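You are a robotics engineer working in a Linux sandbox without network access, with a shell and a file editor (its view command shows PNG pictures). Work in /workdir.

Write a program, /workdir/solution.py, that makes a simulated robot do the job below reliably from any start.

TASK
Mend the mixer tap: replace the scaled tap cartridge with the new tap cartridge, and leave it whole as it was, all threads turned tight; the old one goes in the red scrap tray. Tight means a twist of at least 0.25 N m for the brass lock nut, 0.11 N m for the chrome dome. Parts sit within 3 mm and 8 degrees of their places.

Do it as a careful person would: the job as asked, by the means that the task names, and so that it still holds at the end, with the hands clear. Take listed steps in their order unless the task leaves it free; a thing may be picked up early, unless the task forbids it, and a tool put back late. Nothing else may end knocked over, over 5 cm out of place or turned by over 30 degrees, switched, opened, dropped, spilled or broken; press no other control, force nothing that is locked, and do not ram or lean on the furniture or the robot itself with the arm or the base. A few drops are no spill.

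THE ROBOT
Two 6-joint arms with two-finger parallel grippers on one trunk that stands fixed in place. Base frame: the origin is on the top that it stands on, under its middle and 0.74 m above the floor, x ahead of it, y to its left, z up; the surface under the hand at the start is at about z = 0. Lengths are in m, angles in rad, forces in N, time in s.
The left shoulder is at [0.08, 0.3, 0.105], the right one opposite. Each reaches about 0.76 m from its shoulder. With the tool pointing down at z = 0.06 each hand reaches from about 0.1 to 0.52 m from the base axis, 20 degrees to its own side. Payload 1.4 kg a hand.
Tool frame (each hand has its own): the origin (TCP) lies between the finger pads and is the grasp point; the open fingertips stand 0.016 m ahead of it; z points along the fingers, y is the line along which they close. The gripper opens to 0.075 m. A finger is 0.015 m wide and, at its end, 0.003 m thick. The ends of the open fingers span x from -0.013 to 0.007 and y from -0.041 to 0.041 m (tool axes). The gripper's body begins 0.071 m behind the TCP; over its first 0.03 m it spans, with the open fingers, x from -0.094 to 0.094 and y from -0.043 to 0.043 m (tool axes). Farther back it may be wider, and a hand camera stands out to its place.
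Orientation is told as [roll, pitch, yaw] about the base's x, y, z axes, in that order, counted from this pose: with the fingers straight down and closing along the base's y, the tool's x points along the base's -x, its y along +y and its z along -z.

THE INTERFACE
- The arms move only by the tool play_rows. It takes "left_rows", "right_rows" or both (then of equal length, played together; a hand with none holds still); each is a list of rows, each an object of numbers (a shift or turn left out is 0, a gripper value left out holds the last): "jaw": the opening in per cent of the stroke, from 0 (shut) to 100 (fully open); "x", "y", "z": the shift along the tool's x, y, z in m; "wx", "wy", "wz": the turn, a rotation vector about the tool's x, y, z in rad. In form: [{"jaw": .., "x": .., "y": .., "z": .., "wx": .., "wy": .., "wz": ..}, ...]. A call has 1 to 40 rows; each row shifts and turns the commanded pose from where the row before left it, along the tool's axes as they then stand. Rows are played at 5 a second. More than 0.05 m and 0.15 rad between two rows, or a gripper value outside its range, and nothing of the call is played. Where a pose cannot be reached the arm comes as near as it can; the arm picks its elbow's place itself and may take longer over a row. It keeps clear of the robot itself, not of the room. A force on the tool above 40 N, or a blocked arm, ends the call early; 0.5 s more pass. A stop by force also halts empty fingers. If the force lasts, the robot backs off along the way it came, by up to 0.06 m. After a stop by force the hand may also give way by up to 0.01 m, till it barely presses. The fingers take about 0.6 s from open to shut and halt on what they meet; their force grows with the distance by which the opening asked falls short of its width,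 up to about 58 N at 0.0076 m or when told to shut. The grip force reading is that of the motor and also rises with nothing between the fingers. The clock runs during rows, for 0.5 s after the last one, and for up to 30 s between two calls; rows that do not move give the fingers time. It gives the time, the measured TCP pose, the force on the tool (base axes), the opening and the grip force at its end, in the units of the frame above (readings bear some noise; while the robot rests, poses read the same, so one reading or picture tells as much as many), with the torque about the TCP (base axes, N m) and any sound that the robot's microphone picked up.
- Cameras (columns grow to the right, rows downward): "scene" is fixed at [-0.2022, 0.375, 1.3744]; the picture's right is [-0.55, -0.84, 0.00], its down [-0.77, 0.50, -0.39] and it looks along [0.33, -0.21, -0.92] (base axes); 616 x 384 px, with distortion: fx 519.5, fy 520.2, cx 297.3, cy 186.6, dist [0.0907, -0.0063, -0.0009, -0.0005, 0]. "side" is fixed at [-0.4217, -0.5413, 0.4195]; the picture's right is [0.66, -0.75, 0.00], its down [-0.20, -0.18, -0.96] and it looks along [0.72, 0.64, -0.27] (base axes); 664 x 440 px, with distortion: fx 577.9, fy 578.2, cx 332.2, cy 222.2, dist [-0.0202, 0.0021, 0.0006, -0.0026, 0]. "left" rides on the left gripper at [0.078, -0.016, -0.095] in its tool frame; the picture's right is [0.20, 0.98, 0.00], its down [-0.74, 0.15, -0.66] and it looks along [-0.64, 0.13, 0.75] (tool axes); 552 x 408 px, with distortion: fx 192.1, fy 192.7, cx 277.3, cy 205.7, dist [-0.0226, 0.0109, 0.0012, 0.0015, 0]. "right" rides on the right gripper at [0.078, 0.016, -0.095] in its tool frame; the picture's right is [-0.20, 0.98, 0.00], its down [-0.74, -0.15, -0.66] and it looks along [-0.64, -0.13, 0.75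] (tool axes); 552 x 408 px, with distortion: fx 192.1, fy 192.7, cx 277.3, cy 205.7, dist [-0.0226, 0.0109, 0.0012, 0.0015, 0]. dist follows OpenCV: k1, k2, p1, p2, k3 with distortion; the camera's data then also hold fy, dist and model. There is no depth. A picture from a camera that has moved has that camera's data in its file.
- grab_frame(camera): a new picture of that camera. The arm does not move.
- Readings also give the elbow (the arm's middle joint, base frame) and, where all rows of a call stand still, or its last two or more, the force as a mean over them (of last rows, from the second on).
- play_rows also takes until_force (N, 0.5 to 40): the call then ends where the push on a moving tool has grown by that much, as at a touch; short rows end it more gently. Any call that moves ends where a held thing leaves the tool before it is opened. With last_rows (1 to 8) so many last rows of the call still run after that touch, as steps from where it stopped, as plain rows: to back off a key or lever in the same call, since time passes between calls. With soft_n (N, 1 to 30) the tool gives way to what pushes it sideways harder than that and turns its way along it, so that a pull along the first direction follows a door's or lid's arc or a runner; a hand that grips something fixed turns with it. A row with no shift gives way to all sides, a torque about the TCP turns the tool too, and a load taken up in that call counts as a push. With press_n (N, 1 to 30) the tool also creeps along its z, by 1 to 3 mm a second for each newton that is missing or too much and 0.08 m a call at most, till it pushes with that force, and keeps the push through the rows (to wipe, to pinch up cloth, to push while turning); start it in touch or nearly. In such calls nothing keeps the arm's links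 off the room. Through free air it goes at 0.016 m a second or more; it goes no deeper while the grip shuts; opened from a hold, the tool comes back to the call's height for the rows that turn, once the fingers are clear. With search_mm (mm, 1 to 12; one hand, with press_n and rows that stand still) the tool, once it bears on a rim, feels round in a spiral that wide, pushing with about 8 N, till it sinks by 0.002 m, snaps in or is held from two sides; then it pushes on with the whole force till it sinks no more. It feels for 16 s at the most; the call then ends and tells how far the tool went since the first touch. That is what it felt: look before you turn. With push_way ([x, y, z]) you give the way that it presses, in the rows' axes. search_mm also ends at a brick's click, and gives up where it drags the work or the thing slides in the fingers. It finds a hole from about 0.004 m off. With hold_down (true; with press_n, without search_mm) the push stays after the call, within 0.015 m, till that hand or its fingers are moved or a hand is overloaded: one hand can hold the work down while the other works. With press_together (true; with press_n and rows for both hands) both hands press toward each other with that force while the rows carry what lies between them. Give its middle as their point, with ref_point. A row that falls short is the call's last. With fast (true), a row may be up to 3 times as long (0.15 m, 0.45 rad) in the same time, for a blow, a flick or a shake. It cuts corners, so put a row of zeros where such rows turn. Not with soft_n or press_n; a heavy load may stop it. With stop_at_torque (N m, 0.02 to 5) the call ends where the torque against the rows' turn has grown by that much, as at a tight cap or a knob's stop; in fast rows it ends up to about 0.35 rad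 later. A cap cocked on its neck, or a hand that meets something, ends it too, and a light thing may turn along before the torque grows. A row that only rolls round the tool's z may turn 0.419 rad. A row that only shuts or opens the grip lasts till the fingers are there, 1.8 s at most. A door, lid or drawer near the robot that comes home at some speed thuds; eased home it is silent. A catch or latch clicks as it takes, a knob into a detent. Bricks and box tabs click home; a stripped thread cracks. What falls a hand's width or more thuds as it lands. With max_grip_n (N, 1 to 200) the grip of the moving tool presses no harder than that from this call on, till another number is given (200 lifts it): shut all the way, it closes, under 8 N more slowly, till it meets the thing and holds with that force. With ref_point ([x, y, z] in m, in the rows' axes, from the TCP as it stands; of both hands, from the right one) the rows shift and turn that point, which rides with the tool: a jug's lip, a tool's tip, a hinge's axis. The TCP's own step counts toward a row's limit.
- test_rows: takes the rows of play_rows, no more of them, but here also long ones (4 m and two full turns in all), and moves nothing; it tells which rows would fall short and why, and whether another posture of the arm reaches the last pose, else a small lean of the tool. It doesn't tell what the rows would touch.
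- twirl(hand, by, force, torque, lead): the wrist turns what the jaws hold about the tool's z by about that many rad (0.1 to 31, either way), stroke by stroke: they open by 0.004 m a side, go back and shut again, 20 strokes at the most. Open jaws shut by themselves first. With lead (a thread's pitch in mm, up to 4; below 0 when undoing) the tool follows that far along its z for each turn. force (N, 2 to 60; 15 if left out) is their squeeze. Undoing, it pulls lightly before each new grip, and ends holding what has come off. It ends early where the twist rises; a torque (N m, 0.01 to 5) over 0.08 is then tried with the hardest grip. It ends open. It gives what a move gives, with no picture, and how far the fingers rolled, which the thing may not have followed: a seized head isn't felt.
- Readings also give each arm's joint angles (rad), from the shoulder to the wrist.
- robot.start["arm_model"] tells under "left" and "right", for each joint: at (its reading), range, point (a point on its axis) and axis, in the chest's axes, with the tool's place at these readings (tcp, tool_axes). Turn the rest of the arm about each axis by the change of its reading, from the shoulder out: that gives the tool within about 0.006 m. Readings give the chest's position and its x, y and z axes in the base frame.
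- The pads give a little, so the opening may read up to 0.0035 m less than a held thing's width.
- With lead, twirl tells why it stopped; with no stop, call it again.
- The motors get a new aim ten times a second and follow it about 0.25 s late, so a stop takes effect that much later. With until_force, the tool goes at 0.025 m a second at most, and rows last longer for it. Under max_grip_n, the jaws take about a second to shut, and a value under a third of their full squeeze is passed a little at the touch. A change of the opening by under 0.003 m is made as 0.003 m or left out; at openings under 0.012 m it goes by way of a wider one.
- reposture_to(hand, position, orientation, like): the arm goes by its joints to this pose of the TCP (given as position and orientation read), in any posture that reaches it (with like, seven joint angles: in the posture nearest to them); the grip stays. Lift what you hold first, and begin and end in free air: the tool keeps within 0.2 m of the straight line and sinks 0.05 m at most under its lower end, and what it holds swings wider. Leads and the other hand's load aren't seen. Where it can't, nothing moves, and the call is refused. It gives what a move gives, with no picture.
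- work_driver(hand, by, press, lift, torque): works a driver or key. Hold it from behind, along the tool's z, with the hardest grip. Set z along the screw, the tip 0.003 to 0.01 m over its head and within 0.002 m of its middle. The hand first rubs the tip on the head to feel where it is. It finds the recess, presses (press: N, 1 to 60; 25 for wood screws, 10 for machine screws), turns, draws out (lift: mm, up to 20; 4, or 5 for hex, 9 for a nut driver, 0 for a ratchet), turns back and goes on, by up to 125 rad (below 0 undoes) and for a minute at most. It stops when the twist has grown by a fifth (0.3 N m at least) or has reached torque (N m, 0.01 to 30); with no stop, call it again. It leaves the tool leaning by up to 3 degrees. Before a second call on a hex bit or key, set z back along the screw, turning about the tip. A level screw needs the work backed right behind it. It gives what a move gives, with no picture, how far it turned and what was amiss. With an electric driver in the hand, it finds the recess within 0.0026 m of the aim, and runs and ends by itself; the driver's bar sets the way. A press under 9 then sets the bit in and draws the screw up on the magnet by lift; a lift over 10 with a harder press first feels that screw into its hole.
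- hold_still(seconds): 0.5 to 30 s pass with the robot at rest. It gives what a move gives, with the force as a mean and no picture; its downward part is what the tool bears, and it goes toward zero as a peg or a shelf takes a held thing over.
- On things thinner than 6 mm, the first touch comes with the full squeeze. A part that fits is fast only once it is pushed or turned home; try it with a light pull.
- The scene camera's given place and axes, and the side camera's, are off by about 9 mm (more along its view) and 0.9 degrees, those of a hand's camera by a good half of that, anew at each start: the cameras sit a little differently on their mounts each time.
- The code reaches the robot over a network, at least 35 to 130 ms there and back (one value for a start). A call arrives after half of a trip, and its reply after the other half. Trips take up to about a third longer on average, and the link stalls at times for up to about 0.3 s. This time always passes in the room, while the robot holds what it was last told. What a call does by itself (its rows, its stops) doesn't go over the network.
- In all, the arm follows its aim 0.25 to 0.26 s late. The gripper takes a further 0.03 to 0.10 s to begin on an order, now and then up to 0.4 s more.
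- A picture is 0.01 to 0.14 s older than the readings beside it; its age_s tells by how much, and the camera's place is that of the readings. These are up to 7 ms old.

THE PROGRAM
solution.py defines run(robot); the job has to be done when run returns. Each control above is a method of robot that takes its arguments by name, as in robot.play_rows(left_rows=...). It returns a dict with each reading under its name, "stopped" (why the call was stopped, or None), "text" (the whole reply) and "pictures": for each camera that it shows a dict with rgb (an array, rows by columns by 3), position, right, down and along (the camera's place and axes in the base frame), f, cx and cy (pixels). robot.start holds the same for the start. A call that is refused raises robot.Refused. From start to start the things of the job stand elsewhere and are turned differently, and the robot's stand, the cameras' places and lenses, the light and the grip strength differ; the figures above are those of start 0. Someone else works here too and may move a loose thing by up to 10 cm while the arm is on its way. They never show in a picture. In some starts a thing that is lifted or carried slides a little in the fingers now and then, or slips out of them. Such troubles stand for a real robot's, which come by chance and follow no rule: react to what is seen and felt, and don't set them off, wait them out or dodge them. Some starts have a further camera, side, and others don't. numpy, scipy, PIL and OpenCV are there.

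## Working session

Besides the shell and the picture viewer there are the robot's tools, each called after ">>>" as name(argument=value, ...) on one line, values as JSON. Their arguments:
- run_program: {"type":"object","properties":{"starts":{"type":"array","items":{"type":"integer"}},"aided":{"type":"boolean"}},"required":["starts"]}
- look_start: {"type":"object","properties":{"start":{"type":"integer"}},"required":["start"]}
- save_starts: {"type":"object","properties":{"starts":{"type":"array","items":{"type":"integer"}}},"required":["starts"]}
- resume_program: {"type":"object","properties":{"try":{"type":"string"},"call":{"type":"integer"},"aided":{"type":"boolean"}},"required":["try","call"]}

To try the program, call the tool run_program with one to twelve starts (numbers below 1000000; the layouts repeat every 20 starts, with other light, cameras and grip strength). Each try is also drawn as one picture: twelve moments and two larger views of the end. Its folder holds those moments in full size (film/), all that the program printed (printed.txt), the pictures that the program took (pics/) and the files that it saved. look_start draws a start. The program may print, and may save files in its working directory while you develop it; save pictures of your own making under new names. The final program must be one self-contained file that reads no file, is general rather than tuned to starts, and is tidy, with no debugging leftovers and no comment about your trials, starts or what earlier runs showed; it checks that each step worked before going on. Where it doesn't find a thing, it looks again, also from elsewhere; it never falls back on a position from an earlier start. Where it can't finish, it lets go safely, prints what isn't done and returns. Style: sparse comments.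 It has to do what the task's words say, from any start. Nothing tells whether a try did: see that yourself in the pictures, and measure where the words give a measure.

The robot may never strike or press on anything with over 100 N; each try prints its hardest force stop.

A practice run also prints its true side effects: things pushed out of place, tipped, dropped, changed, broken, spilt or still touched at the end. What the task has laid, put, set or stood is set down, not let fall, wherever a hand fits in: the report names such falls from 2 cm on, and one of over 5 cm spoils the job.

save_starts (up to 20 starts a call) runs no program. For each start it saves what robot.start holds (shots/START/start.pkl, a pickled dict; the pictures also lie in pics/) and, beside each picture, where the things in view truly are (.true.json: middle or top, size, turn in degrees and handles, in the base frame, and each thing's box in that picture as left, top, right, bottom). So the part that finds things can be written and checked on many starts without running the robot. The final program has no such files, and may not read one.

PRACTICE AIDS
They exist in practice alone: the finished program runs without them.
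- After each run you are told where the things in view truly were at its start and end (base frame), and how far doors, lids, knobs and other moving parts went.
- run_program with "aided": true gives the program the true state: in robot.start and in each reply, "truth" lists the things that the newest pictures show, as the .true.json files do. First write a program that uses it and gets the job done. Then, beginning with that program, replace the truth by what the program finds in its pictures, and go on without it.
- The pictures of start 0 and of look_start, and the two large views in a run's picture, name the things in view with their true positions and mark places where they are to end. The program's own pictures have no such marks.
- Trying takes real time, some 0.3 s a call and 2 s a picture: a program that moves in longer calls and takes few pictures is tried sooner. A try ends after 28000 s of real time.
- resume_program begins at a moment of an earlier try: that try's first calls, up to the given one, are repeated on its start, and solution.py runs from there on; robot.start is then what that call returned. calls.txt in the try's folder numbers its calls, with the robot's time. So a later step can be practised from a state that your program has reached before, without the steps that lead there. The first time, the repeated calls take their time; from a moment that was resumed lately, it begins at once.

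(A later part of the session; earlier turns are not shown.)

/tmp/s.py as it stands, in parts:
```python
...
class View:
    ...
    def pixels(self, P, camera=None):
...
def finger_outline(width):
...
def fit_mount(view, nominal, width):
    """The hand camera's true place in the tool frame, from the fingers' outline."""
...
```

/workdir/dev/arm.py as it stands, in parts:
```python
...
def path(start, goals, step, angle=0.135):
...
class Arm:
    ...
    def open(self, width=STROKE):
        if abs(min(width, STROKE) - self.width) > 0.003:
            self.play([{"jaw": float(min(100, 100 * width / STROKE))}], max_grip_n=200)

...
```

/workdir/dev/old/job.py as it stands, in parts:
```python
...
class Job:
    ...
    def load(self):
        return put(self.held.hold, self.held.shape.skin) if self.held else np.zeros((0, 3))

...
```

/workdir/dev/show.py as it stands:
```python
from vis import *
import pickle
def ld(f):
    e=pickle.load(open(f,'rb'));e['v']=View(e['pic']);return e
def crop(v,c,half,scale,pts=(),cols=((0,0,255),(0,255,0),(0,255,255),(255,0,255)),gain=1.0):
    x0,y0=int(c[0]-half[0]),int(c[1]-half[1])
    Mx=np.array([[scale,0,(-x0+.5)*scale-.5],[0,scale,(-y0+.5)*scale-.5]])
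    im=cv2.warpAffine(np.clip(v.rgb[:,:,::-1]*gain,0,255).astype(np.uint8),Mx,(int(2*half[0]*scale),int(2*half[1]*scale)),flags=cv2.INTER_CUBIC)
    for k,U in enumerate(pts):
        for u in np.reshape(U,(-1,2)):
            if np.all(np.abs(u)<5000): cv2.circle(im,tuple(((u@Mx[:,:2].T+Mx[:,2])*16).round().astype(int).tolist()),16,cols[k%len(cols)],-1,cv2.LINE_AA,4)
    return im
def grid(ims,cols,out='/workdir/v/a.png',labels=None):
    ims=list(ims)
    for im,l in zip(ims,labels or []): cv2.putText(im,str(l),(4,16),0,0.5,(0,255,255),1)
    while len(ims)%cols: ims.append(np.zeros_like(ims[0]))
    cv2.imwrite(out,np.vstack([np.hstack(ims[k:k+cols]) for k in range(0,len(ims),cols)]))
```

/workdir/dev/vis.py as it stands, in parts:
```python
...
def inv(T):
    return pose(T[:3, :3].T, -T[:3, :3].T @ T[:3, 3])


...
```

```bash
cd /workdir && dev/lg 033_start11 '==|->|!' 190
```

```text
0 == attempt t0 cpu2
9 == attempt t15 cpu2
9 == pull_out lever t15 cpu2
18 !!TEXT heard: pop
19 == park t25.9 cpu3
22 -> check_hold lever True 0.54 hold p[-4.4 -0 16.7] tilt[0.4 0] yaw-0.2 at p[75.9 -123.7 18.6] tilt[-0.2 0.2]^ yaw-89.7 true[75.9 -120.8 19] tilt0 yaw-91
25 -> sink lever -0.0001
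28 == attempt t38.8 cpu3
28 == unscrew dome t38.8 cpu3
28 -> sweep dome [-85 163]
50 == park t96.1 cpu4
53 -> check_hold dome True 0.54 hold p[-4 0 23.3] tilt[0.7 -0] yaw-84.8 at p[127.5 55 18.1] tilt[-0.9 -0.4]^ yaw144.7 true[127 54.8 18] tilt1 yaw-83
57 -> sink dome -0.0008
60 == attempt t109.3 cpu4
60 == unscrew lock nut t109.3 cpu4
60 -> sweep lock nut [-88 163]
111 == park t215.3 cpu6
114 -> check_hold lock nut True 0.52 hold p[-5 0 18.7] tilt[0.9 -0] yaw-88.5 at p[27.6 -219 17.8] tilt[-1.3 -1.2]^ yaw118.5 true[27.2 -216.5 17] tilt1 yaw42
117 -> sink lock nut -0.0005
120 == attempt t230.6 cpu6
120 == pull_out scaled t230.6 cpu6
130 == scrap t246.4 cpu6
133 -> sight_tray p[70.9 197.6 0] tilt[0 0]^ yaw90.6 true[74.4 193.7 0] tilt0 yaw1
134 -> check_hold scaled True 0.45 hold p[-1 0 63.9] tilt[1.2 0] yaw90 at p[71.4 192.5 46.9] tilt[0.2 -1.5]^ yaw14.9 true[73.9 191.4 44] tilt0 yaw14
139 -> sink scaled 0.0055
142 == attempt t260.3 cpu7
142 == press_in new t260.3 cpu7
142 == fetch new t260.3 cpu7
146 -> sight new True 0.72 p[-104.3 180 1.7] tilt[0 0]^ yaw-17.1 true[-101.4 178.2 0] tilt0 yaw-16
149 -> sight new True 0.72 p[-100.8 179 1.7] tilt[0 0]^ yaw-10.1 true[-101.4 178.2 0] tilt0 yaw-16
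152 -> sight new True 0.67 p[-102.1 179.5 1.6] tilt[0 0]^ yaw-19.6 true[-101.4 178.2 0] tilt0 yaw-16
152 -> find_rib new True [1.0754 0.0675] p[-102.1 179.5 1.6] tilt[0 0]^ yaw-19.6 true[-101.4 178.2 0] tilt0 yaw-16
155 -> approach new 0.008 [90 0] 0.03
156 -> sight new True 0.63 p[-102.5 179.2 1.2] tilt[0 0]^ yaw-18.7 true[-101.4 178.2 0] tilt0 yaw-16
158 -> sight new True 0.63 p[-102.3 179.4 1.4] tilt[0 0]^ yaw-17.8 true[-101.4 178.2 0] tilt0 yaw-16
160 -> sight new True 0.65 p[-101.8 179.4 0.7] tilt[0 0]^ yaw-17.2 true[-101.4 178.2 0] tilt0 yaw-16
162 -> pick new True
163 -> check_hold new True 0.44 hold p[-1.8 0 64] tilt[0.7 0] yaw90 at p[-102.9 179.7 16.6] tilt[0 -0]^ yaw-17.7 true[-101.4 178.2 15] tilt1 yaw-16
163 == offer t280.5 cpu8
166 -> check_hold new True 0.46 hold p[-1.6 0 63.9] tilt[0.7 0] yaw90 at p[-2.8 0.9 94.7] tilt[-0 -0.5]^ yaw0.2 true[-3.5 1 96] tilt0 yaw1
175 -> sink new 0.0639
184 -> seated new True [0.5926 0] true[-0.5 -0 56] tilt0 yaw1
184 == attempt t302 cpu9
184 == screw_on lock nut t302 cpu9
184 == fetch lock nut t302 cpu9
188 -> sight lock nut True 0.87 p[24.4 -218.2 0.1] tilt[0 0]^ yaw116.1 true[23.2 -215.4 0] tilt0 yaw42
190 -> approach lock nut 0.048 [255 0] 0.0356
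191 -> sight lock nut True 0.85 p[23.4 -218.2 0.8] tilt[0 0]^ yaw116.1 true[23.2 -215.4 0] tilt0 yaw42
193 -> sight lock nut True 0.81 p[23 -218.3 1.2] tilt[0 0]^ yaw116.1 true[23.2 -215.4 0] tilt0 yaw42
195 -> pick lock nut True
196 -> check_hold lock nut True 0.52 hold p[-5.3 0 18.2] tilt[1.1 -0] yaw-105 at p[25.2 -217.3 19.3] tilt[-1 0.1]^ yaw116.1 true[23.3 -214.4 20] tilt0 yaw42
196 -> sweep lock nut [-85 163]
196 == offer t317.5 cpu10
199 -> check_hold lock nut True 0.52 hold p[-4.7 0 17.4] tilt[0.5 -0] yaw-105 at p[0.1 -2.9 132.1] tilt[-2.8 -0.5]^ yaw-92.5 true[-0.1 -3 131] tilt3 yaw-167
209 -> sink lock nut 0.0755
284 -> seated lock nut True [0.6817 0] true[0 0 72] tilt0 yaw-165
284 == attempt t448.1 cpu11
284 == screw_on dome t448.1 cpu11
284 == fetch dome t448.1 cpu11
288 -> sight dome True 0.61 p[126.4 48 -0] tilt[0 0]^ yaw145.2 true[125.9 48.8 0] tilt0 yaw-84
290 -> approach dome 0.054 [270 0] 0.04
291 !!MOVED chrome dome [0.312 -0.144 0.017] [0.357 -0.174 0.017] 7 7 0
291 -> sight dome False 0.06 p[126.4 48 -0] tilt[0 0]^ yaw145.2 true[170.3 18 0] tilt0 yaw-84
292 -> pick dome False
292 == hunt dome t455.7 cpu11
304 -> study dome True 0.69 p[171.3 19.2 0] tilt[0 0]^ yaw-2.9 true[170.3 18 0] tilt0 yaw-84
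304 -> hunt dome p[171.3 19.2 0] tilt[0 0]^ yaw-2.9 true[170.3 18 0] tilt0 yaw-84
306 -> approach dome 0.054 [330 0] 0.04
307 -> sight dome True 0.8 p[169.6 17.3 -1.8] tilt[0 0]^ yaw-1 true[170.3 18 0] tilt0 yaw-84
312 -> sight dome True 0.75 p[169.7 18 -0.1] tilt[0 0]^ yaw-1 true[170.3 18 0] tilt0 yaw-84
318 -> sight dome True 0.78 p[169.1 19 0.1] tilt[0 0]^ yaw-1 true[170.3 18 0] tilt0 yaw-84
321 -> sight dome True 0.75 p[169.6 18.9 -0.2] tilt[0 0]^ yaw-1 true[170.3 18 0] tilt0 yaw-84
323 -> pick dome True
324 -> check_hold dome True 0.54 hold p[-4 -0 24.5] tilt[0.2 0] yaw-30 at p[169.5 17.9 19.2] tilt[0.3 -0]^ yaw-0.8 true[170.3 18 19] tilt0 yaw-84
324 -> sweep dome [-85 163]
324 == offer t490 cpu19
328 -> check_hold dome True 0.56 hold p[-4.2 -0 24.7] tilt[0.4 0] yaw-30 at p[1.1 0.1 133.5] tilt[-3.5 -3.1]^ yaw-167.7 true[0 0 130] tilt5 yaw109
344 -> sink dome 0.071
399 -> seated dome True [0.6758 0.001] true[0 0 68] tilt0 yaw109
399 == attempt t591.2 cpu20
399 == press_in lever t591.2 cpu20
399 == fetch lever t591.2 cpu20
402 -> sight lever True 0.68 p[74.3 -123.4 -0.3] tilt[0 0]^ yaw-91.2 true[73.9 -121.8 0] tilt0 yaw-91
405 -> approach lever 0.042 [0 0] 0.0395
406 -> sight lever True 0.72 p[74.1 -123.4 -0.6] tilt[0 0]^ yaw-92 true[73.9 -121.8 0] tilt0 yaw-91
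408 -> sight lever True 0.63 p[74.3 -123.2 0.3] tilt[0 0]^ yaw-92.3 true[73.9 -121.8 0] tilt0 yaw-91
410 -> pick lever True
411 -> check_hold lever True 0.55 hold p[-3.7 0 18.2] tilt[0.3 -0] yaw0.5 at p[74 -125.1 17.2] tilt[0.1 0.2]^ yaw-93.1 true[74.4 -122.8 17] tilt0 yaw-92
411 == offer t603.1 cpu21
414 -> check_hold lever True 0.56 hold p[-3.7 0 18.3] tilt[0.4 -0] yaw-0.3 at p[1.4 -2.4 133.1] tilt[-0.3 0.7]^ yaw0.3 true[-0.5 -1 133] tilt1 yaw1
424 -> sink lever 0.103
425 !!TEXT heard: snap
429 -> seated lever True [0.6269 0.001] true[-0.5 0.5 103] tilt0 yaw2
429 == attempt t622.3 cpu21
432 == END t627.2 cpu21
== FINAL lever true[-0.5 0.5 103] tilt0 yaw2
== FINAL dome true[0 0 68] tilt0 yaw109
== FINAL lock nut unseen
== FINAL scaled true[73 196.4 4] tilt0 yaw14
== FINAL new true[0.5 -0.1 56] tilt0 yaw1
```

```bash
cd /workdir && dev/lg 033_start16 '==|!|False|seated|sweep' 190; cat dev/tq.py dev/off.py
```

```text
0 == attempt t0 cpu2
9 == attempt t20.7 cpu3
9 == pull_out lever t20.7 cpu3
17 !!TEXT heard: pop
18 == park t36.1 cpu3
27 == attempt t50 cpu4
27 == unscrew dome t50 cpu4
27 -> sweep dome [9 88]
136 == park t183.9 cpu6
145 == attempt t196.5 cpu6
145 == unscrew lock nut t196.5 cpu6
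145 -> sweep lock nut [10 89]
263 == park t358.7 cpu8
272 == attempt t374.6 cpu9
272 == pull_out scaled t374.6 cpu9
286 == scrap t392.6 cpu10
302 == attempt t410.6 cpu10
302 == press_in new t410.6 cpu10
302 == fetch new t410.6 cpu10
314 !test right hand would fall short: row 12 (row 12: the arm would meet the robot's body; short by 0.032 m and 0 rad; no clear posture reaches the last pose from here)
314 !travel False p[-99.2 238.9 27.8] tilt[0 0] yaw11.8 0
315 !test right hand would fall short: row 10 (row 10: the arm would meet the robot's body; short by 0.033 m and 0 rad; no clear posture reaches the last pose from here)
315 !travel False p[-98.9 238.2 27.8] tilt[0 0] yaw26.8 0
316 !test right hand would fall short: row 8 (row 8: the arm would meet the robot's body; short by 0.035 m and 0 rad; no clear posture reaches the last pose from here)
316 !travel False p[-98.5 237.6 27.8] tilt[0 0] yaw41.8 0
317 !test right hand would fall short: row 17 (row 17: the arm would meet the robot's body; short by 0.029 m and 0.035 rad; no clear posture reaches the last pose from here)
317 !travel False p[-94 239.4 28.1] tilt[6.3 -0.4] yaw176.8 0
318 !test right hand would fall short: row 18 (row 18: the arm would meet the robot's body; short by 0.033 m and 0 rad; no clear posture reaches the last pose from here)
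318 !travel False p[-92.6 239.4 27.4] tilt[-6.3 0.4] yaw176.8 0
319 !test right hand would fall short: row 22 (row 22: the arm would meet the robot's body; short by 0.035 m and 0 rad; no clear posture reaches the last pose from here)
319 !travel False p[-93 241.2 27.4] tilt[-5.6 -2.8] yaw-153.2 0
320 !test right hand would fall short: row 7 (row 7: the arm would meet the robot's body; short by 0.004 m and 0 rad; no clear posture reaches the last pose from here; it does with the tool 
320 !travel False p[-95.5 236 27.4] tilt[-1.3 6.2] yaw101.8 0
339 == park t444.5 cpu12
369 == offer t485.9 cpu16
402 leave/seated LOOK 137 p[-0.9 1.5 146.2] tilt[-1.3 -0.7] yaw90.7 shift [-0.9 -0.1 0.2]
402 -> seated new True [0.5805 0] true[-0.1 -0.3 56] tilt1 yaw0
402 == attempt t522.1 cpu17
402 == screw_on lock nut t522.1 cpu17
402 == fetch lock nut t522.1 cpu17
404 !test right hand would fall short: row 18 19 20 21 22 23 24 25 26 27 28 29 30 31 (row 18: the arm would meet the robot's body; short by 0.008 m and 0.035 rad; another posture of the arm 
405 !test right hand would fall short: row 7 8 9 10 11 12 13 14 15 16 17 18 19 20 21 22 23 24 25 26 27 28 32 33 34 35 (row 7: the arm would meet the robot's body; short by 0.01 m and 0.
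406 !test right hand would fall short: row 7 8 9 10 11 12 13 14 15 16 17 18 19 20 21 22 23 24 (row 7: the arm would meet the robot's body; short by 0.006 m and 0.035 rad; another posture of 
407 !test right hand would fall short: row 10 11 12 13 14 15 16 17 18 19 20 21 22 23 24 25 26 (row 10: the arm would meet the robot's body; short by 0.01 m and 0.07 rad; another posture of t
407 !travel False p[-135.6 -97.7 105] tilt[0 0] yaw135 1.6
428 -> sweep lock nut [9 88]
428 == offer t546.8 cpu20
574 leave/seated LOOK 133 p[-4.3 -2.9 124.5] tilt[0.8 0.2] yaw22.4 shift [0.2 -0.5 0.6]
574 -> seated lock nut True [0.7376 0.001] true[0 0 72] tilt0 yaw11
574 == attempt t730 cpu23
574 == screw_on dome t730 cpu23
574 == fetch dome t730 cpu23
592 -> sweep dome [9 88]
592 == offer t747.7 cpu24
713 leave/seated LOOK 112 p[-2.9 -1.6 128.9] tilt[-0.1 0.3] yaw75.4 shift [-0.1 -0.3 -0.2]
713 -> seated dome True [0.6395 0.001] true[0 0 68] tilt0 yaw77
713 == attempt t893.5 cpu26
713 == press_in lever t893.5 cpu26
713 == fetch lever t893.5 cpu26
730 == offer t911.7 cpu26
746 !!TEXT heard: snap
750 leave/seated LOOK 143 p[-4.9 -1.6 158.5] tilt[-2.1 0.5] yaw18 shift [0.2 -0.3 -0.3]
750 -> seated lever True [0.638 0.002] true[-0.2 0 103] tilt0 yaw-1
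750 == attempt t934.7 cpu27
753 == END t943.6 cpu27
== FINAL lever true[-0.2 0 103] tilt0 yaw-1
== FINAL dome true[0 0 68] tilt0 yaw77
== FINAL lock nut unseen
== FINAL scaled true[110.7 233.7 4] tilt0 yaw-30
== FINAL new true[-0.1 -0.3 56] tilt0 yaw0
import sys,glob,re,numpy as np
for d in sorted(glob.glob(f'/workdir/runs/{sys.argv[1]}*/log.txt')):
    cur=None;rows=[]
    for l in open(d):
        if '== screw_on' in l: cur=[l.split()[3],[],[],[]];rows.append(cur);last=None
        elif '== press_in' in l: cur=None
        m=cur and re.search(r'p\[.*, (.*)\] tilt.* yaw(\S+) off.*Mz (\S+)',l)
        if m:
            y=float(m[2])
            if re.search(r'/(screw_on|tighten|wind) t',l): cur[1].append(float(m[3]));cur[2].append((last-y+180)%360-180);cur[3].append(float(m[1]))
            last=y
    for n,M,A,Zs in rows:
        if M: print(d[23:-8],n,round(sum(A)),'run med %.2f max %.2f'%(np.median(M),max(M[:15])),'end',*[f"{a:.0f}:{m}" for a,m in zip(A[-9:],M[-9:])])
import sys,glob,re
for d in sorted(glob.glob(f'/workdir/runs/{sys.argv[1]}*/log.txt')):
    cur=None;rows=[]
    for l in open(d):
        if '== ' in l:
            cur=None
            if '== offer' in l: cur=[l.split()[0],l.split()[3],'',[]];rows.append(cur)
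        elif cur and '-> check_hold' in l and not cur[2]: cur[2]=re.sub(r', ',' ',l[l.index('hold p')+5:].strip())
        elif cur and '-> sink' in l: cur[3].append(round(float(l.split()[-1])*1000))
    for r in rows: print(d[23:-8],*r[:3],*r[3][:8])
```

>>> run_program(starts=[2,3,8,14,20,25,26,27,30,32,35,37], aided=true)

```text
start 2: the program ran to its end; ended at 596 s after 413 calls; force stops 0; side effects: none; picture: runs/034_start2/film.png
truly, at the start (base frame, m): new tap cartridge middle [0.11, 0.105, 0.032], turned 4.0 degrees; chrome dome middle [0.12, -0.147, 0.085], turned 75.0 degrees; tap lever middle [0.147, -0.155, 0.117], turned 75.0 degrees; red scrap tray top [0.209, 0.061, 0.004], turned -108.0 degrees; red scrap tray middle [0.209, 0.061, 0.014], turned 72.0 degrees
truly, at the end (base frame, m): new tap cartridge middle [0.121, -0.148, 0.088], turned 75.0 degrees; chrome dome middle [0.12, -0.147, 0.085], turned 99.0 degrees; tap lever middle [0.147, -0.154, 0.117], turned 76.0 degrees; scaled tap cartridge middle [0.21, 0.065, 0.036], turned 105.0 degrees; red scrap tray top [0.209, 0.061, 0.004], turned -108.0 degrees; red scrap tray middle [0.209, 0.061, 0.014], turned 72.0 degrees

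start 3: the program ran to its end; ended at 332 s after 215 calls; force stops 0; side effects: none; picture: runs/034_start3/film.png
truly, at the start (base frame, m): new tap cartridge middle [0.074, 0.13, 0.032], turned 8.0 degrees; chrome dome middle [0.138, -0.005, 0.085], turned 59.0 degrees; tap lever middle [0.162, -0.02, 0.117], turned 59.0 degrees; red scrap tray top [0.287, 0.112, 0.004], turned -135.0 degrees; red scrap tray middle [0.287, 0.112, 0.014], turned 45.0 degrees
truly, at the end (base frame, m): new tap cartridge middle [0.074, 0.13, 0.032], turned 8.0 degrees; brass lock nut middle [0.085, -0.124, 0.012], turned 26.0 degrees; chrome dome middle [0.264, -0.014, 0.017], turned 98.0 degrees; tap lever middle [0.213, -0.167, 0.014], turned 30.0 degrees; scaled tap cartridge middle [-0.11, -0.157, 0.032], turned 119.0 degrees; red scrap tray top [0.287, 0.112, 0.004], turned -135.0 degrees; red scrap tray middle [0.287, 0.112, 0.014], turned 45.0 degrees
Stopped because the scaled cartridge can't be brought over the tray. Not done: put the scaled cartridge in the tray; put the new cartridge in; tighten the lock nut; tighten the dome; press the lever on; move the hand clear.

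start 8: the program ran to its end; ended at 653 s after 478 calls; force stops 0; side effects: none; picture: runs/034_start8/film.png
truly, at the start (base frame, m): new tap cartridge middle [0.145, -0.155, 0.032], turned 96.0 degrees; chrome dome middle [0.267, -0.173, 0.085], turned 95.0 degrees; tap lever middle [0.296, -0.171, 0.117], turned 95.0 degrees; red scrap tray top [0.152, 0.123, 0.004], turned -117.0 degrees; red scrap tray middle [0.152, 0.123, 0.014], turned 63.0 degrees
truly, at the end (base frame, m): new tap cartridge middle [0.269, -0.173, 0.088], turned 95.0 degrees; chrome dome middle [0.267, -0.173, 0.085], turned 48.0 degrees; tap lever middle [0.296, -0.171, 0.117], turned 94.0 degrees; scaled tap cartridge middle [0.157, 0.119, 0.036], turned 64.0 degrees; red scrap tray top [0.152, 0.123, 0.004], turned -117.0 degrees; red scrap tray middle [0.152, 0.123, 0.014], turned 63.0 degrees

start 14: the program ran to its end; ended at 827 s after 585 calls; force stops 0; side effects: none; picture: runs/034_start14/film.png
truly, at the start (base frame, m): new tap cartridge middle [0.023, -0.168, 0.032], turned -54.0 degrees; chrome dome middle [0.127, -0.148, 0.085], turned 94.0 degrees; tap lever middle [0.156, -0.146, 0.117], turned 94.0 degrees; red scrap tray top [0.161, 0.089, 0.004], turned -114.0 degrees; red scrap tray middle [0.161, 0.089, 0.014], turned 66.0 degrees
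truly, at the end (base frame, m): new tap cartridge middle [0.129, -0.148, 0.088], turned 95.0 degrees; chrome dome middle [0.127, -0.148, 0.085], turned 109.0 degrees; tap lever middle [0.156, -0.145, 0.117], turned 96.0 degrees; scaled tap cartridge middle [0.156, 0.091, 0.036], turned 170.0 degrees; red scrap tray top [0.161, 0.089, 0.004], turned -114.0 degrees; red scrap tray middle [0.161, 0.089, 0.014], turned 66.0 degrees

start 20: the program ran to its end; ended at 606 s after 441 calls; force stops 0; side effects: none; picture: runs/034_start20/film.png
truly, at the start (base frame, m): new tap cartridge middle [0.077, -0.149, 0.032], turned -18.0 degrees; chrome dome middle [0.186, 0.114, 0.085], turned -101.0 degrees; tap lever middle [0.158, 0.119, 0.117], turned -101.0 degrees; red scrap tray top [0.218, -0.092, 0.004], turned 112.0 degrees; leaflet middle [0.456, 0.233, 0.133], turned -112.0 degrees; red scrap tray middle [0.218, -0.092, 0.014], turned -68.0 degrees
truly, at the end (base frame, m): new tap cartridge middle [0.184, 0.115, 0.088], turned -101.0 degrees; chrome dome middle [0.186, 0.114, 0.085], turned -82.0 degrees; tap lever middle [0.157, 0.119, 0.117], turned -99.0 degrees; scaled tap cartridge middle [0.22, -0.098, 0.036], turned -161.0 degrees; red scrap tray top [0.218, -0.092, 0.004], turned 112.0 degrees; leaflet middle [0.456, 0.233, 0.133], turned -112.0 degrees; red scrap tray middle [0.218, -0.092, 0.014], turned -68.0 degrees

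start 25: the program ran to its end; ended at 647 s after 455 calls; force stops 0; side effects: none; picture: runs/034_start25/film.png
truly, at the start (base frame, m): new tap cartridge middle [0.074, -0.058, 0.032], turned 132.0 degrees; chrome dome middle [0.172, -0.195, 0.085], turned 89.0 degrees; tap lever middle [0.201, -0.196, 0.117], turned 89.0 degrees; red scrap tray top [0.212, 0.009, 0.004], turned 113.0 degrees; red scrap tray middle [0.212, 0.009, 0.014], turned -67.0 degrees
truly, at the end (base frame, m): new tap cartridge middle [0.174, -0.195, 0.088], turned 89.0 degrees; chrome dome middle [0.172, -0.195, 0.085], turned -148.0 degrees; tap lever middle [0.201, -0.196, 0.117], turned 89.0 degrees; scaled tap cartridge middle [0.218, 0.01, 0.036], turned 119.0 degrees; red scrap tray top [0.212, 0.009, 0.004], turned 113.0 degrees; red scrap tray middle [0.212, 0.009, 0.014], turned -67.0 degrees

start 26: the program ran to its end; ended at 640 s after 460 calls; force stops 0; side effects: none; picture: runs/034_start26/film.png
truly, at the start (base frame, m): new tap cartridge middle [0.153, -0.041, 0.032], turned -4.0 degrees; chrome dome middle [0.159, -0.207, 0.085], turned 85.0 degrees; tap lever middle [0.187, -0.21, 0.117], turned 85.0 degrees; red scrap tray top [0.267, 0.009, 0.004], turned -99.0 degrees; red scrap tray middle [0.267, 0.009, 0.014], turned 81.0 degrees
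truly, at the end (base frame, m): new tap cartridge middle [0.16, -0.208, 0.088], turned 84.0 degrees; chrome dome middle [0.159, -0.207, 0.085], turned -104.0 degrees; tap lever middle [0.187, -0.21, 0.117], turned 85.0 degrees; scaled tap cartridge middle [0.267, 0.009, 0.036], turned 85.0 degrees; red scrap tray top [0.267, 0.009, 0.004], turned -99.0 degrees; red scrap tray middle [0.267, 0.009, 0.014], turned 81.0 degrees

start 27: the program ran to its end; ended at 809 s after 616 calls; force stops 0; side effects: none; picture: runs/034_start27/film.png
truly, at the start (base frame, m): new tap cartridge middle [0.08, 0.147, 0.032], turned -145.0 degrees; chrome dome middle [0.113, -0.061, 0.085], turned 84.0 degrees; tap lever middle [0.142, -0.063, 0.117], turned 84.0 degrees; red scrap tray top [0.192, 0.129, 0.004], turned -119.0 degrees; red scrap tray middle [0.192, 0.129, 0.014], turned 61.0 degrees
truly, at the end (base frame, m): new tap cartridge middle [0.115, -0.06, 0.088], turned 84.0 degrees; chrome dome middle [0.113, -0.061, 0.085], turned 146.0 degrees; tap lever middle [0.142, -0.063, 0.117], turned 84.0 degrees; scaled tap cartridge middle [0.196, 0.126, 0.036], turned 54.0 degrees; red scrap tray top [0.192, 0.129, 0.004], turned -119.0 degrees; red scrap tray middle [0.192, 0.129, 0.014], turned 61.0 degrees

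start 30: the program ran to its end; ended at 495 s after 400 calls; force stops 4, the hardest at 53 N; side effects: ut mixer leaflet is still touched; picture: runs/034_start30/film.png
truly, at the start (base frame, m): new tap cartridge middle [0.174, -0.019, 0.032], turned -60.0 degrees; chrome dome middle [0.142, 0.106, 0.085], turned -98.0 degrees; tap lever middle [0.114, 0.11, 0.117], turned -98.0 degrees; red scrap tray top [0.143, -0.149, 0.004], turned -114.0 degrees; leaflet middle [0.395, 0.204, 0.133], turned -90.0 degrees; red scrap tray middle [0.143, -0.149, 0.014], turned 66.0 degrees
truly, at the end (base frame, m): new tap cartridge middle [0.174, -0.019, 0.032], turned -60.0 degrees; chrome dome middle [0.142, 0.106, 0.085], turned -98.0 degrees; tap lever middle [0.114, 0.11, 0.117], turned -98.0 degrees; red scrap tray top [0.143, -0.149, 0.004], turned -114.0 degrees; leaflet middle [0.406, 0.209, 0.133], turned -92.0 degrees; red scrap tray middle [0.143, -0.149, 0.014], turned 66.0 degrees
Stopped because the lever can't be picked up. Not done: pull the lever off; unscrew the dome; unscrew the lock nut; put the scaled cartridge in the tray; put the new cartridge in; tighten the lock nut; tighten the dome; press the lever on; move the hand clear.

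start 32: the program ran to its end; ended at 633 s after 429 calls; force stops 0; side effects: none; picture: runs/034_start32/film.png
truly, at the start (base frame, m): new tap cartridge middle [0.212, -0.051, 0.032], turned -1.0 degrees; chrome dome middle [0.069, -0.108, 0.085], turned 51.0 degrees; tap lever middle [0.091, -0.126, 0.117], turned 51.0 degrees; red scrap tray top [0.34, 0.107, 0.004], turned -130.0 degrees; red scrap tray middle [0.34, 0.107, 0.014], turned 50.0 degrees
truly, at the end (base frame, m): new tap cartridge middle [0.07, -0.108, 0.088], turned 52.0 degrees; chrome dome middle [0.069, -0.108, 0.085], turned 169.0 degrees; tap lever middle [0.09, -0.126, 0.117], turned 49.0 degrees; scaled tap cartridge middle [0.343, 0.104, 0.036], turned -55.0 degrees; red scrap tray top [0.34, 0.107, 0.004], turned -130.0 degrees; red scrap tray middle [0.34, 0.107, 0.014], turned 50.0 degrees

start 35: the program ran to its end; ended at 645 s after 496 calls; force stops 0; side effects: none; picture: runs/034_start35/film.png
truly, at the start (base frame, m): new tap cartridge middle [0.354, 0.017, 0.032], turned -137.0 degrees; chrome dome middle [0.233, -0.12, 0.085], turned 83.0 degrees; tap lever middle [0.261, -0.124, 0.117], turned 83.0 degrees; red scrap tray top [0.245, 0.196, 0.004], turned -61.0 degrees; red scrap tray middle [0.245, 0.196, 0.014], turned 119.0 degrees
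truly, at the end (base frame, m): new tap cartridge middle [0.234, -0.12, 0.088], turned 84.0 degrees; chrome dome middle [0.233, -0.12, 0.085], turned 91.0 degrees; tap lever middle [0.261, -0.124, 0.117], turned 83.0 degrees; scaled tap cartridge middle [0.249, 0.193, 0.036], turned -21.0 degrees; red scrap tray top [0.245, 0.196, 0.004], turned -61.0 degrees; red scrap tray middle [0.245, 0.196, 0.014], turned 119.0 degrees

start 37: the program ran to its end; ended at 752 s after 525 calls; force stops 0; side effects: none; picture: runs/034_start37/film.png
truly, at the start (base frame, m): new tap cartridge middle [0.083, -0.049, 0.032], turned 176.0 degrees; chrome dome middle [0.142, 0.091, 0.085], turned -91.0 degrees; tap lever middle [0.114, 0.092, 0.117], turned -91.0 degrees; red scrap tray top [0.232, -0.16, 0.004], turned 50.0 degrees; leaflet middle [0.48, 0.177, 0.133], turned -77.0 degrees; red scrap tray middle [0.232, -0.16, 0.014], turned -130.0 degrees
truly, at the end (base frame, m): new tap cartridge middle [0.141, 0.091, 0.088], turned -91.0 degrees; chrome dome middle [0.142, 0.091, 0.085], turned 141.0 degrees; tap lever middle [0.114, 0.092, 0.117], turned -91.0 degrees; scaled tap cartridge middle [0.233, -0.159, 0.036], turned -45.0 degrees; red scrap tray top [0.232, -0.16, 0.004], turned 50.0 degrees; leaflet middle [0.48, 0.177, 0.133], turned -77.0 degrees; red scrap tray middle [0.232, -0.16, 0.014], turned -130.0 degrees
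```

```bash
cd /workdir && dev/lg 034_start30 '.' 200 | head -50
```

```text
0 == attempt t0 cpu2
2 face/travel t7.2 p[-4.8 -28.7 180.4] tilt[-3.4 3.8] yaw120.4 off [2.3 -1.3 -0.4] F [0.7 -0.7 1.4] Mz 0.02 w 0.075 g 0.1
3 attempt/find_tap LOOK 122 p[11.1 -39.5 201.8] tilt[-5.3 4.7] yaw122.2 shift [15.9 -10.8 21.4]
5 face/travel t10.7 p[-26.6 -6.5 176.6] tilt[0.9 -0.6] yaw44.7 off [-3 1.2 3.4] F [-0.3 -0.1 0.3] Mz 0.01 w 0.075 g 0.1
6 attempt/find_tap LOOK 171 p[-30.1 -14.1 176.4] tilt[1.6 -0.7] yaw44.8 shift [-3.5 -7.6 -0.2]
8 face/travel t16.2 p[28.3 -10.5 182.4] tilt[-0.5 0.3] yaw-165.4 off [0 0.3 -2.4] F [0.7 -1.5 0.7] Mz -0.04 w 0.075 g 0.2
9 attempt/find_tap LOOK 160 p[24.1 -1.7 183.5] tilt[-0.8 0.8] yaw-165.6 shift [-4.2 8.8 1.1]
9 == attempt t16.2 cpu2
9 == pull_out lever t16.2 cpu2
10 come_down/open t17.5 p[23.7 -1.9 184] tilt[-1 0.8] yaw-165.2 off [4.6 -8.3 -4] F [0.5 -1 1.1] Mz -0.02 w 0.0679 g 0.1
12 come_down/travel t23.6 p[-1.9 -1.7 157.9] tilt[-0.1 -0.1] yaw9.5 off [-1 1.2 0.1] F [1.3 -0.6 0.9] Mz 0.04 w 0.0679 g 0.1
13 come_down/centre LOOK 182 p[-1.9 -11.5 156.5] tilt[0.7 -1.2] yaw9.9 shift [0 -9.8 -1.4]
14 settle/settle t24.6 p[-3.5 -0.7 156.9] tilt[0.3 -0.1] yaw9.2 off [0.5 0.2 1.1] F [0.4 1.6 -1.6] Mz 0.02 w 0.0679 g 0.1
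15 come_down/centre LOOK 181 p[-4.1 -1.7 156.5] tilt[0.5 -0.1] yaw9.2 shift [-0.7 -1 -0.5]
16 pull_out/come_down t26.1 p[-3.4 -0.7 121.6] tilt[0.3 -0.2] yaw9.2 off [0.4 0.2 -1.1] F [0.6 -1.9 0.8] Mz 0.01 w 0.0679 g 0
17 grip_on_tap/centre LOOK 171 p[-2.3 -4.2 121.2] tilt[0.4 -0.3] yaw9.1 shift [1.1 -3.4 -0.4]
18 settle/settle t27 p[-3.4 -1.5 119] tilt[-0.1 -0.5] yaw9 off [0.4 1 1.5] F [0.1 1.6 -0.9] Mz -0.03 w 0.0679 g 0.1
19 settle/settle t27.8 p[-2.6 1.1 120.4] tilt[0.3 0.1] yaw8.9 off [-0.3 -1.5 0.1] F [-0.2 1.2 -1.6] Mz -0.02 w 0.0679 g 0.2
20 settle/settle t28.5 p[-3.6 -0.6 121.5] tilt[-0.5 0.2] yaw8.8 off [0.6 0.1 -1] F [1.2 -2.1 0.4] Mz -0.01 w 0.0679 g 0.1
21 grip_on_tap/centre LOOK 173 p[-3.6 -1.2 121.5] tilt[-0.4 0.3] yaw8.8 shift [-0 -0.6 -0]
22 settle/settle t29.4 p[-3.1 -1.1 120.9] tilt[0.1 0.2] yaw9.1 off [0.1 0.6 -0.4] F [-0.2 2.3 -0.8] Mz -0.04 w 0.0679 g 0.2
23 grip_on_tap/centre LOOK 171 p[-2.9 -0.6 120.8] tilt[0 0.4] yaw8.8 shift [0.1 0.5 -0]
24 take/grip t31.1 p[-1.5 -6.3 120.1] tilt[0.3 -1.2] yaw9 off [-1.5 5.8 0.4] F [-1.2 0.8 1.2] Mz -0.02 w 0.0527 g 42.2
25 take/open t32.1 p[-2.2 -2.5 121.1] tilt[0.1 -0.3] yaw8.8 off [-0.8 2 -0.6] F [-0.6 0.8 -0.8] Mz -0.02 w 0.0676 g 0.1
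26 grip_on_tap/centre LOOK 171 p[-2.5 -2.8 121.2] tilt[0 -0.3] yaw9 shift [-0.3 -0.3 0.1]
27 settle/settle t33 p[-3.2 0.3 120.1] tilt[-0 -0] yaw9 off [0.2 -0.8 0.4] F [-0.3 0.6 -0.7] Mz 0.01 w 0.0676 g 0
28 settle/settle t33.8 p[-2.7 0.1 120.4] tilt[-0 -0] yaw9 off [-0.3 -0.6 0.1] F [1 -0.8 -1] Mz -0.02 w 0.0676 g 0.2
29 grip_on_tap/centre LOOK 174 p[-3.2 -0.1 120.1] tilt[-0.1 -0] yaw9 shift [-0.5 -0.2 -0.3]
30 take/grip t35.3 p[-2.5 -7 120] tilt[0.2 -1.4] yaw9.3 off [-0.5 6.5 0.5] F [0 0 0.5] Mz 0.06 w 0.0527 g 41.7
31 take/open t36.3 p[-2.6 -3.7 120.8] tilt[0.1 -0.6] yaw9.2 off [-0.4 3.2 -0.3] F [0.3 -0.5 0.1] Mz 0.02 w 0.0676 g 0.1
32 grip_on_tap/centre LOOK 169 p[-2.1 -3.6 120.9] tilt[0.3 -0.6] yaw9.3 shift [0.5 0 0.1]
33 settle/settle t37.2 p[-2.5 -0.5 121] tilt[-0 0] yaw8.6 off [-0.5 -0 -0.5] F [-0.3 0.7 -0.3] Mz 0.07 w 0.0676 g 0.1
34 grip_on_tap/centre LOOK 171 p[-2.7 -0.7 120.9] tilt[-0 0] yaw8.7 shift [-0.2 -0.3 -0.1]
35 take/grip t38.7 p[-1.8 -6.6 120.6] tilt[0.3 -1.5] yaw8.7 off [-1.2 6.2 -0.1] F [0.2 1.6 1.4] Mz 0.02 w 0.0527 g 42
36 take/open t39.7 p[-2.9 -2.5 120.4] tilt[-0.1 -0.6] yaw8.7 off [-0 2.1 0.1] F [-0.8 0.3 0.1] Mz 0 w 0.0676 g 0
37 grip_on_tap/withdraw t41.1 p[-3.6 -0.9 158] tilt[-0.1 -0.4] yaw8.5 off [0.7 -1.4 0] F [-0.9 1.5 -2.4] Mz -0.02 w 0.0676 g 0
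37 !!SETBACK the fingers don't get the lever
37 == hunt lever t41.1 cpu3
38 hunt/open t42.1 p[-3.7 -1.1 158.4] tilt[-0.1 -0.7] yaw8.5 off [0.8 -1.2 -0.4] F [-0.6 0.7 -0.8] Mz 0.01 w 0.0747 g 0.1
40 face/travel t44.1 p[-27.3 11.6 179.5] tilt[0 0.1] yaw14.9 off [-1 -1.4 0.5] F [-0.4 1.7 -1.7] Mz 0.01 w 0.0747 g 0.1
41 hunt/study LOOK 186 p[-30.1 14 179.4] tilt[-0.4 0.2] yaw14.6 shift [-2.7 2.4 -0.1]
43 face/travel t50 p[-17.1 -25.3 180.2] tilt[0.2 -0.1] yaw89.9 off [-0 0.6 -0.2] F [-0.2 0.1 -1.3] Mz -0.02 w 0.0747 g 0.2
44 hunt/study LOOK 157 p[-14.1 -23.5 179.5] tilt[0.6 0.3] yaw89.9 shift [3.1 1.8 -0.7]
46 face/travel t56.9 p[19.5 -24.7 179.8] tilt[-0.3 -0.3] yaw164.9 off [-0.1 1.7 0.2] F [-0.2 -1.5 -0.2] Mz 0 w 0.0747 g 0
47 hunt/study LOOK 157 p[18.9 -19.6 180.4] tilt[-0.6 0.3] yaw165 shift [-0.6 5.1 0.6]
47 -> study lever True 0.6 p[-0.7 0.5 104] tilt[0 -2.9]^ yaw-0 true[-0.2 -0.1 103] tilt0 yaw0
47 -> hunt lever p[-0.7 0.5 104] tilt[0 -2.9]^ yaw-0 true[-0.2 -0.1 103] tilt0 yaw0
47 == fetch lever t56.9 cpu14
49 face/travel t62.5 p[18.7 -22.7 179.2] tilt[0.1 0.3] yaw165.3 off [0 -0.4 0.8] F [0.1 -0.4 0.4] Mz 0.02 w 0.0747 g 0
50 fetch/locate LOOK 160 p[18.8 -22.2 179] tilt[-0 0.1] yaw165.3 shift [0.1 0.5 -0.2]
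```

```bash
cd /workdir && dev/lg 034_start3 '==|->|!' 200 | sed -n 8,80p
```

```text
28 == attempt t42 cpu3
28 == unscrew dome t42 cpu3
28 -> sweep dome [-12 225]
63 == park t116.4 cpu4
67 -> check_hold dome True 0.55 hold p[-4.4 0 24.1] tilt[-0.6 -0] yaw-12.3 at p[111.7 56.1 18.7] tilt[0 -0.1]^ yaw42.4 true[110.9 56.2 19] tilt0 yaw39
70 -> sink dome -0.0003
73 == attempt t135.6 cpu4
73 == unscrew lock nut t135.6 cpu4
73 -> sweep lock nut [-12 225]
126 == park t235.5 cpu5
129 -> check_hold lock nut True 0.51 hold p[-3.7 -0 20.5] tilt[-0.1 0] yaw-12 at p[13.2 -130.5 16.5] tilt[0 0.1]^ yaw102.4 true[14.1 -130.3 16] tilt1 yaw-33
132 -> sink lock nut 0.0001
135 == attempt t248 cpu6
135 == pull_out scaled t248 cpu6
148 == scrap t261.5 cpu6
151 -> sight_tray None true[67.5 177 0] tilt0 yaw-14
154 -> sight_tray None true[67.5 177 0] tilt0 yaw-14
157 -> sight_tray None true[67.5 177 0] tilt0 yaw-14
160 -> sight_tray p[68.6 177 0] tilt[0 0]^ yaw77.2 true[67.5 177 0] tilt0 yaw-14
163 -> sight_tray None true[67.5 177 0] tilt0 yaw-14
166 -> sight_tray None true[67.5 177 0] tilt0 yaw-14
169 -> sight_tray None true[67.5 177 0] tilt0 yaw-14
172 -> sight_tray p[68.3 174.3 0] tilt[0 0]^ yaw75.4 true[67.5 177 0] tilt0 yaw-14
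175 -> sight_tray None true[67.5 177 0] tilt0 yaw-14
178 -> sight_tray None true[67.5 177 0] tilt0 yaw-14
181 -> sight_tray None true[67.5 177 0] tilt0 yaw-14
184 -> sight_tray p[67.9 174.1 0] tilt[0 0]^ yaw75.2 true[67.5 177 0] tilt0 yaw-14
187 -> sight_tray None true[67.5 177 0] tilt0 yaw-14
190 -> sight_tray None true[67.5 177 0] tilt0 yaw-14
193 -> sight_tray None true[67.5 177 0] tilt0 yaw-14
196 -> sight_tray p[68.3 174.7 0] tilt[0 0]^ yaw76 true[67.5 177 0] tilt0 yaw-14
199 -> sight_tray None true[67.5 177 0] tilt0 yaw-14
199 == give_up t297 cpu10
199 == park t297 cpu10
203 -> check_hold scaled True 0.42 hold p[-0.5 0 73.6] tilt[0.4 0] yaw0 at p[-136.6 -254.4 16.9] tilt[-0.4 -0.8]^ yaw59.9 true[-131.9 -258.6 15] tilt0 yaw61
206 -> sink scaled 0.0014
213 == END t329.9 cpu12
== FINAL lever true[122.8 -86.4 0] tilt0 yaw-29
== FINAL dome true[112.6 57.2 0] tilt0 yaw39
== FINAL lock nut true[15.9 -129.3 0] tilt0 yaw-33
== FINAL scaled true[-135 -259.3 0] tilt0 yaw60
== FINAL new true[-125.3 83.9 0] tilt0 yaw-51
```

View /workdir/runs/034_start30/film.png

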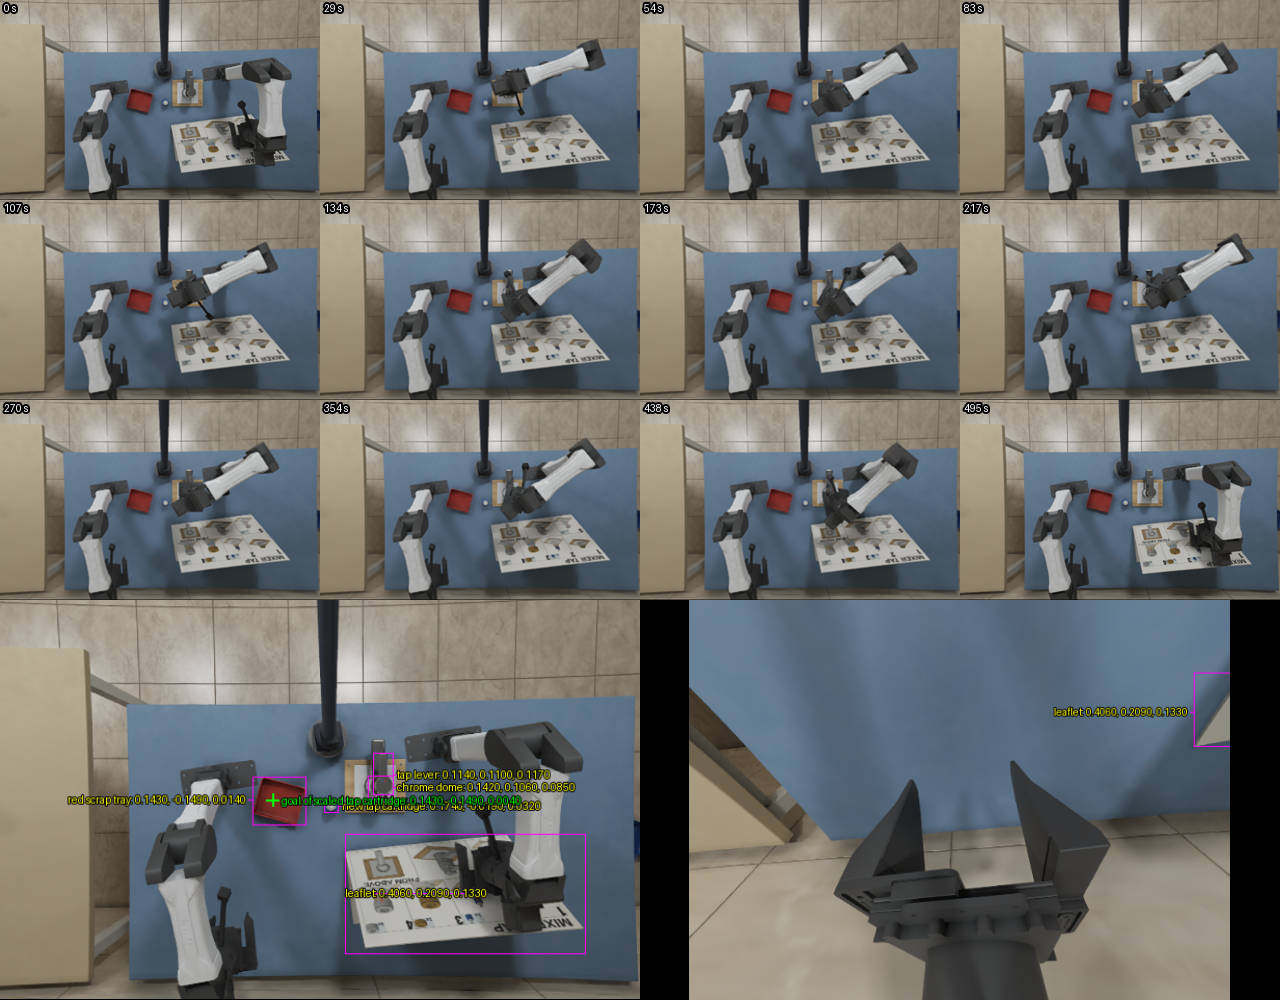

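```bash
cd /workdir && ls runs/034_start30 | head -20; ls runs/034_start30/pics | head; cat dev/fing.py | head -30; cat > /tmp/a.py <<'E'
import sys;sys.path.insert(0,'/workdir/dev')
from job import *
import pickle,glob
for d in sorted(glob.glob('/workdir/runs/034_*')):
    fs=sorted(glob.glob(d+'/my_*.pkl'))[:3]
    out=[]
    for f in fs:
        s=pickle.load(open(f,'rb'));v=View(s['pic'])
        nom=inv(s['read'])@v.pose
        M=fit_mount(v,nom,s['w'])
        out.append(((M-s['M'])[:3,3]*1000).round(1).tolist())
    print(d[-8:],((s['M']-nom)[:3,3]*1000).round(1),*out)
E
python /tmp/a.py
```

```text
calls.txt
film
film.png
job_0000_attempt.pk
job_0009_attempt.pk
job_0009_pull_out.pk
job_0037_hunt.pk
job_0047_fetch.pk
job_0065_hunt.pk
job_0088_hunt.pk
job_0116_hunt.pk
job_0165_hunt.pk
job_0193_hunt.pk
job_0216_hunt.pk
job_0252_hunt.pk
job_0275_hunt.pk
job_0304_hunt.pk
job_0333_hunt.pk
job_0364_hunt.pk
job_0395_give_up.pk
000_left.json
000_left.png
000_right.json
000_right.png
000_scene.json
000_scene.png
000_side.json
000_side.png
004_left.json
004_left.png
from vis import *
import pickle,glob
from scipy.optimize import least_squares
from scipy.sparse import lil_matrix
def mount(h):
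    s=1 if h=='right' else -1
    along=unit([-0.643,-0.1333*s,0.7541]); right=unit(np.cross(Z,along))*(-1); 
    right=right*np.sign(right[1]); down=np.cross(along,right)
    return pose(np.array([right,down,along]).T,[0.0787 if s>0 else 0.0791,0.015*s,-0.0954])
# lines: (x,y) at two fixed z
ZS=[(0.011,-0.008),(-0.016,-0.050),(0.006,-0.055)]
F0=np.array([[0.006,0.003,0.005,0.0075],[0.005,0.0085,0.005,0.0235],[-0.004,0,-0.03,0.0]])
def model(F,w):
    o=Outline()
    for s in (-1,1):
        for k,(f,z) in enumerate(zip(F,ZS)):
            o.line([f[0],s*(w/2+f[1]),z[0]],[f[2],s*(w/2+f[3]),z[1]],Y*s*(1 if k<2 else -1),[1,1,1],(10,20,24)[k])
    return o
def track(v,M,F,w,x=np.zeros(6)):
    o=model(F,w)
    sp=[.003]*3+[.005]*3
    for reach in (14,8,4,2):
        uv,n=o.seen(v,M@twist(x));off,ok=v.edges(uv,n,o.tint,reach)
        tg=uv+n*off[:,None]
        res=lambda x:np.sum((v.pixels(o.P,M@twist(x))-tg)*n,1)[ok]/0.3
        x,_=solve(res,x,sp,np.zeros(6),soft=reach)
    return x,tg,n,ok,res(x)*.3
if __name__=='__main__':
    D=[]
    for i in range(80):
_start14 [-0.7 -3.2 -2.3] [0.0, 0.2, -0.0] [0.1, -0.3, -0.1] [0.0, -0.0, 0.0]
4_start2 [10.2 -1.5 -1.9] [0.0, -0.3, -0.1] [-0.0, -0.3, -0.5] [-0.0, 0.0, -0.0]
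_start20 [-0.2 -1.1 -1.4] [-0.0, 0.3, 0.0] [0.0, 0.4, -0.0] [0.1, 0.5, -0.2]
_start25 [-13.2  -4.8   8.6] [-0.0, 0.3, -0.2] [0.1, 0.0, -0.1] [0.1, -0.4, -0.1]
_start26 [-0.6  6.6 -4.1] [0.2, 0.2, -0.1] [-0.0, -0.3, -0.2] [-0.2, -1.0, -1.3]
_start27 [-10.7  -1.    8.8] [0.0, -0.3, 0.1] [-0.0, -0.3, -0.3] [0.0, 0.0, 0.0]
4_start3 [-9.6 -4.2  5.6] [0.2, -0.7, -0.1] [-0.0, -0.1, -0.0] [8.1, 5.6, -13.3]
_start30 [-4.  -2.5 13.9] [-2.3, 2.5, 3.4] [-0.2, 2.4, 6.0] [0.3, -0.4, -1.8]
_start32 [-9.3  1.1  8.5] [-0.0, 0.1, -0.2] [0.0, -0.2, -0.1] [0.0, -0.2, 0.0]
_start35 [-9.3 -2.   6.3] [-0.0, 0.1, -0.0] [0.1, -0.2, -0.1] [0.0, 0.1, -0.0]
_start37 [ 3.1  4.6 -9.9] [0.1, 0.1, -0.3] [0.1, 0.1, 0.1] [0.0, -0.3, -0.3]
4_start8 [ 3.4 -3.6 -0.4] [0.0, -0.1, -0.0] [0.1, -0.3, -0.2] [-0.0, 0.1, -0.1]
```

```bash
cd /workdir && cat dev/ts.py | head -12; ls shots | wc -l; cat > /tmp/a.py <<'E'
import sys;sys.path.insert(0,'/workdir/dev')
from job import *
import pickle,glob,json
from PIL import Image
ims=[]
for f in sorted(glob.glob('/workdir/runs/034_start30/my_*.pkl'))[:2]:
    s=pickle.load(open(f,'rb'));v=View(s['pic'])
    im=cv2.resize(np.uint8(v.rgb),None,fx=2,fy=2)
    for u in v.pixels(finger_outline(s['w']).P,s['M']): cv2.circle(im,tuple(np.int32(u*2+1)),1,(255,0,0),-1)
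    ims.append(im[350:])
im=cv2.resize(np.array(Image.open('/workdir/runs/034_start30/pics/000_left.png').convert('RGB')),None,fx=2,fy=2)
for u in v.pixels(finger_outline(s['w']).P,s['M']): cv2.circle(im,tuple(np.int32(u*2+1)),1,(255,0,0),-1)
Image.fromarray(np.vstack([im[350:],ims[0]])).save('/tmp/o.png')
E
python /tmp/a.py
```

```text
import sys,glob,time;sys.path.insert(0,'/workdir/dev')
from show import *
from cam import truth
from scene import *
import scene
def ball(c,r): return c+r*unit(block((-1,0,1),(-1,0,1),(-1,0,1)))
def solids(st):
    out=[]
    for s in ('left','right'):
        ch=Chain(st['arm_model'][s],np.array(st['chest position']));T=read_pose(st,s);J=np.vstack([ch.foot*[1,1,0],ch.joints(ch.angles(T)),T[:3,3]-T[:3,2]*.08])
        out+=[np.vstack([ball(a,.045),ball(b,.045)]) for a,b in zip(J,J[1:])]+[put(T,P) for P in hand_solids(.075)]
    return out
80
```

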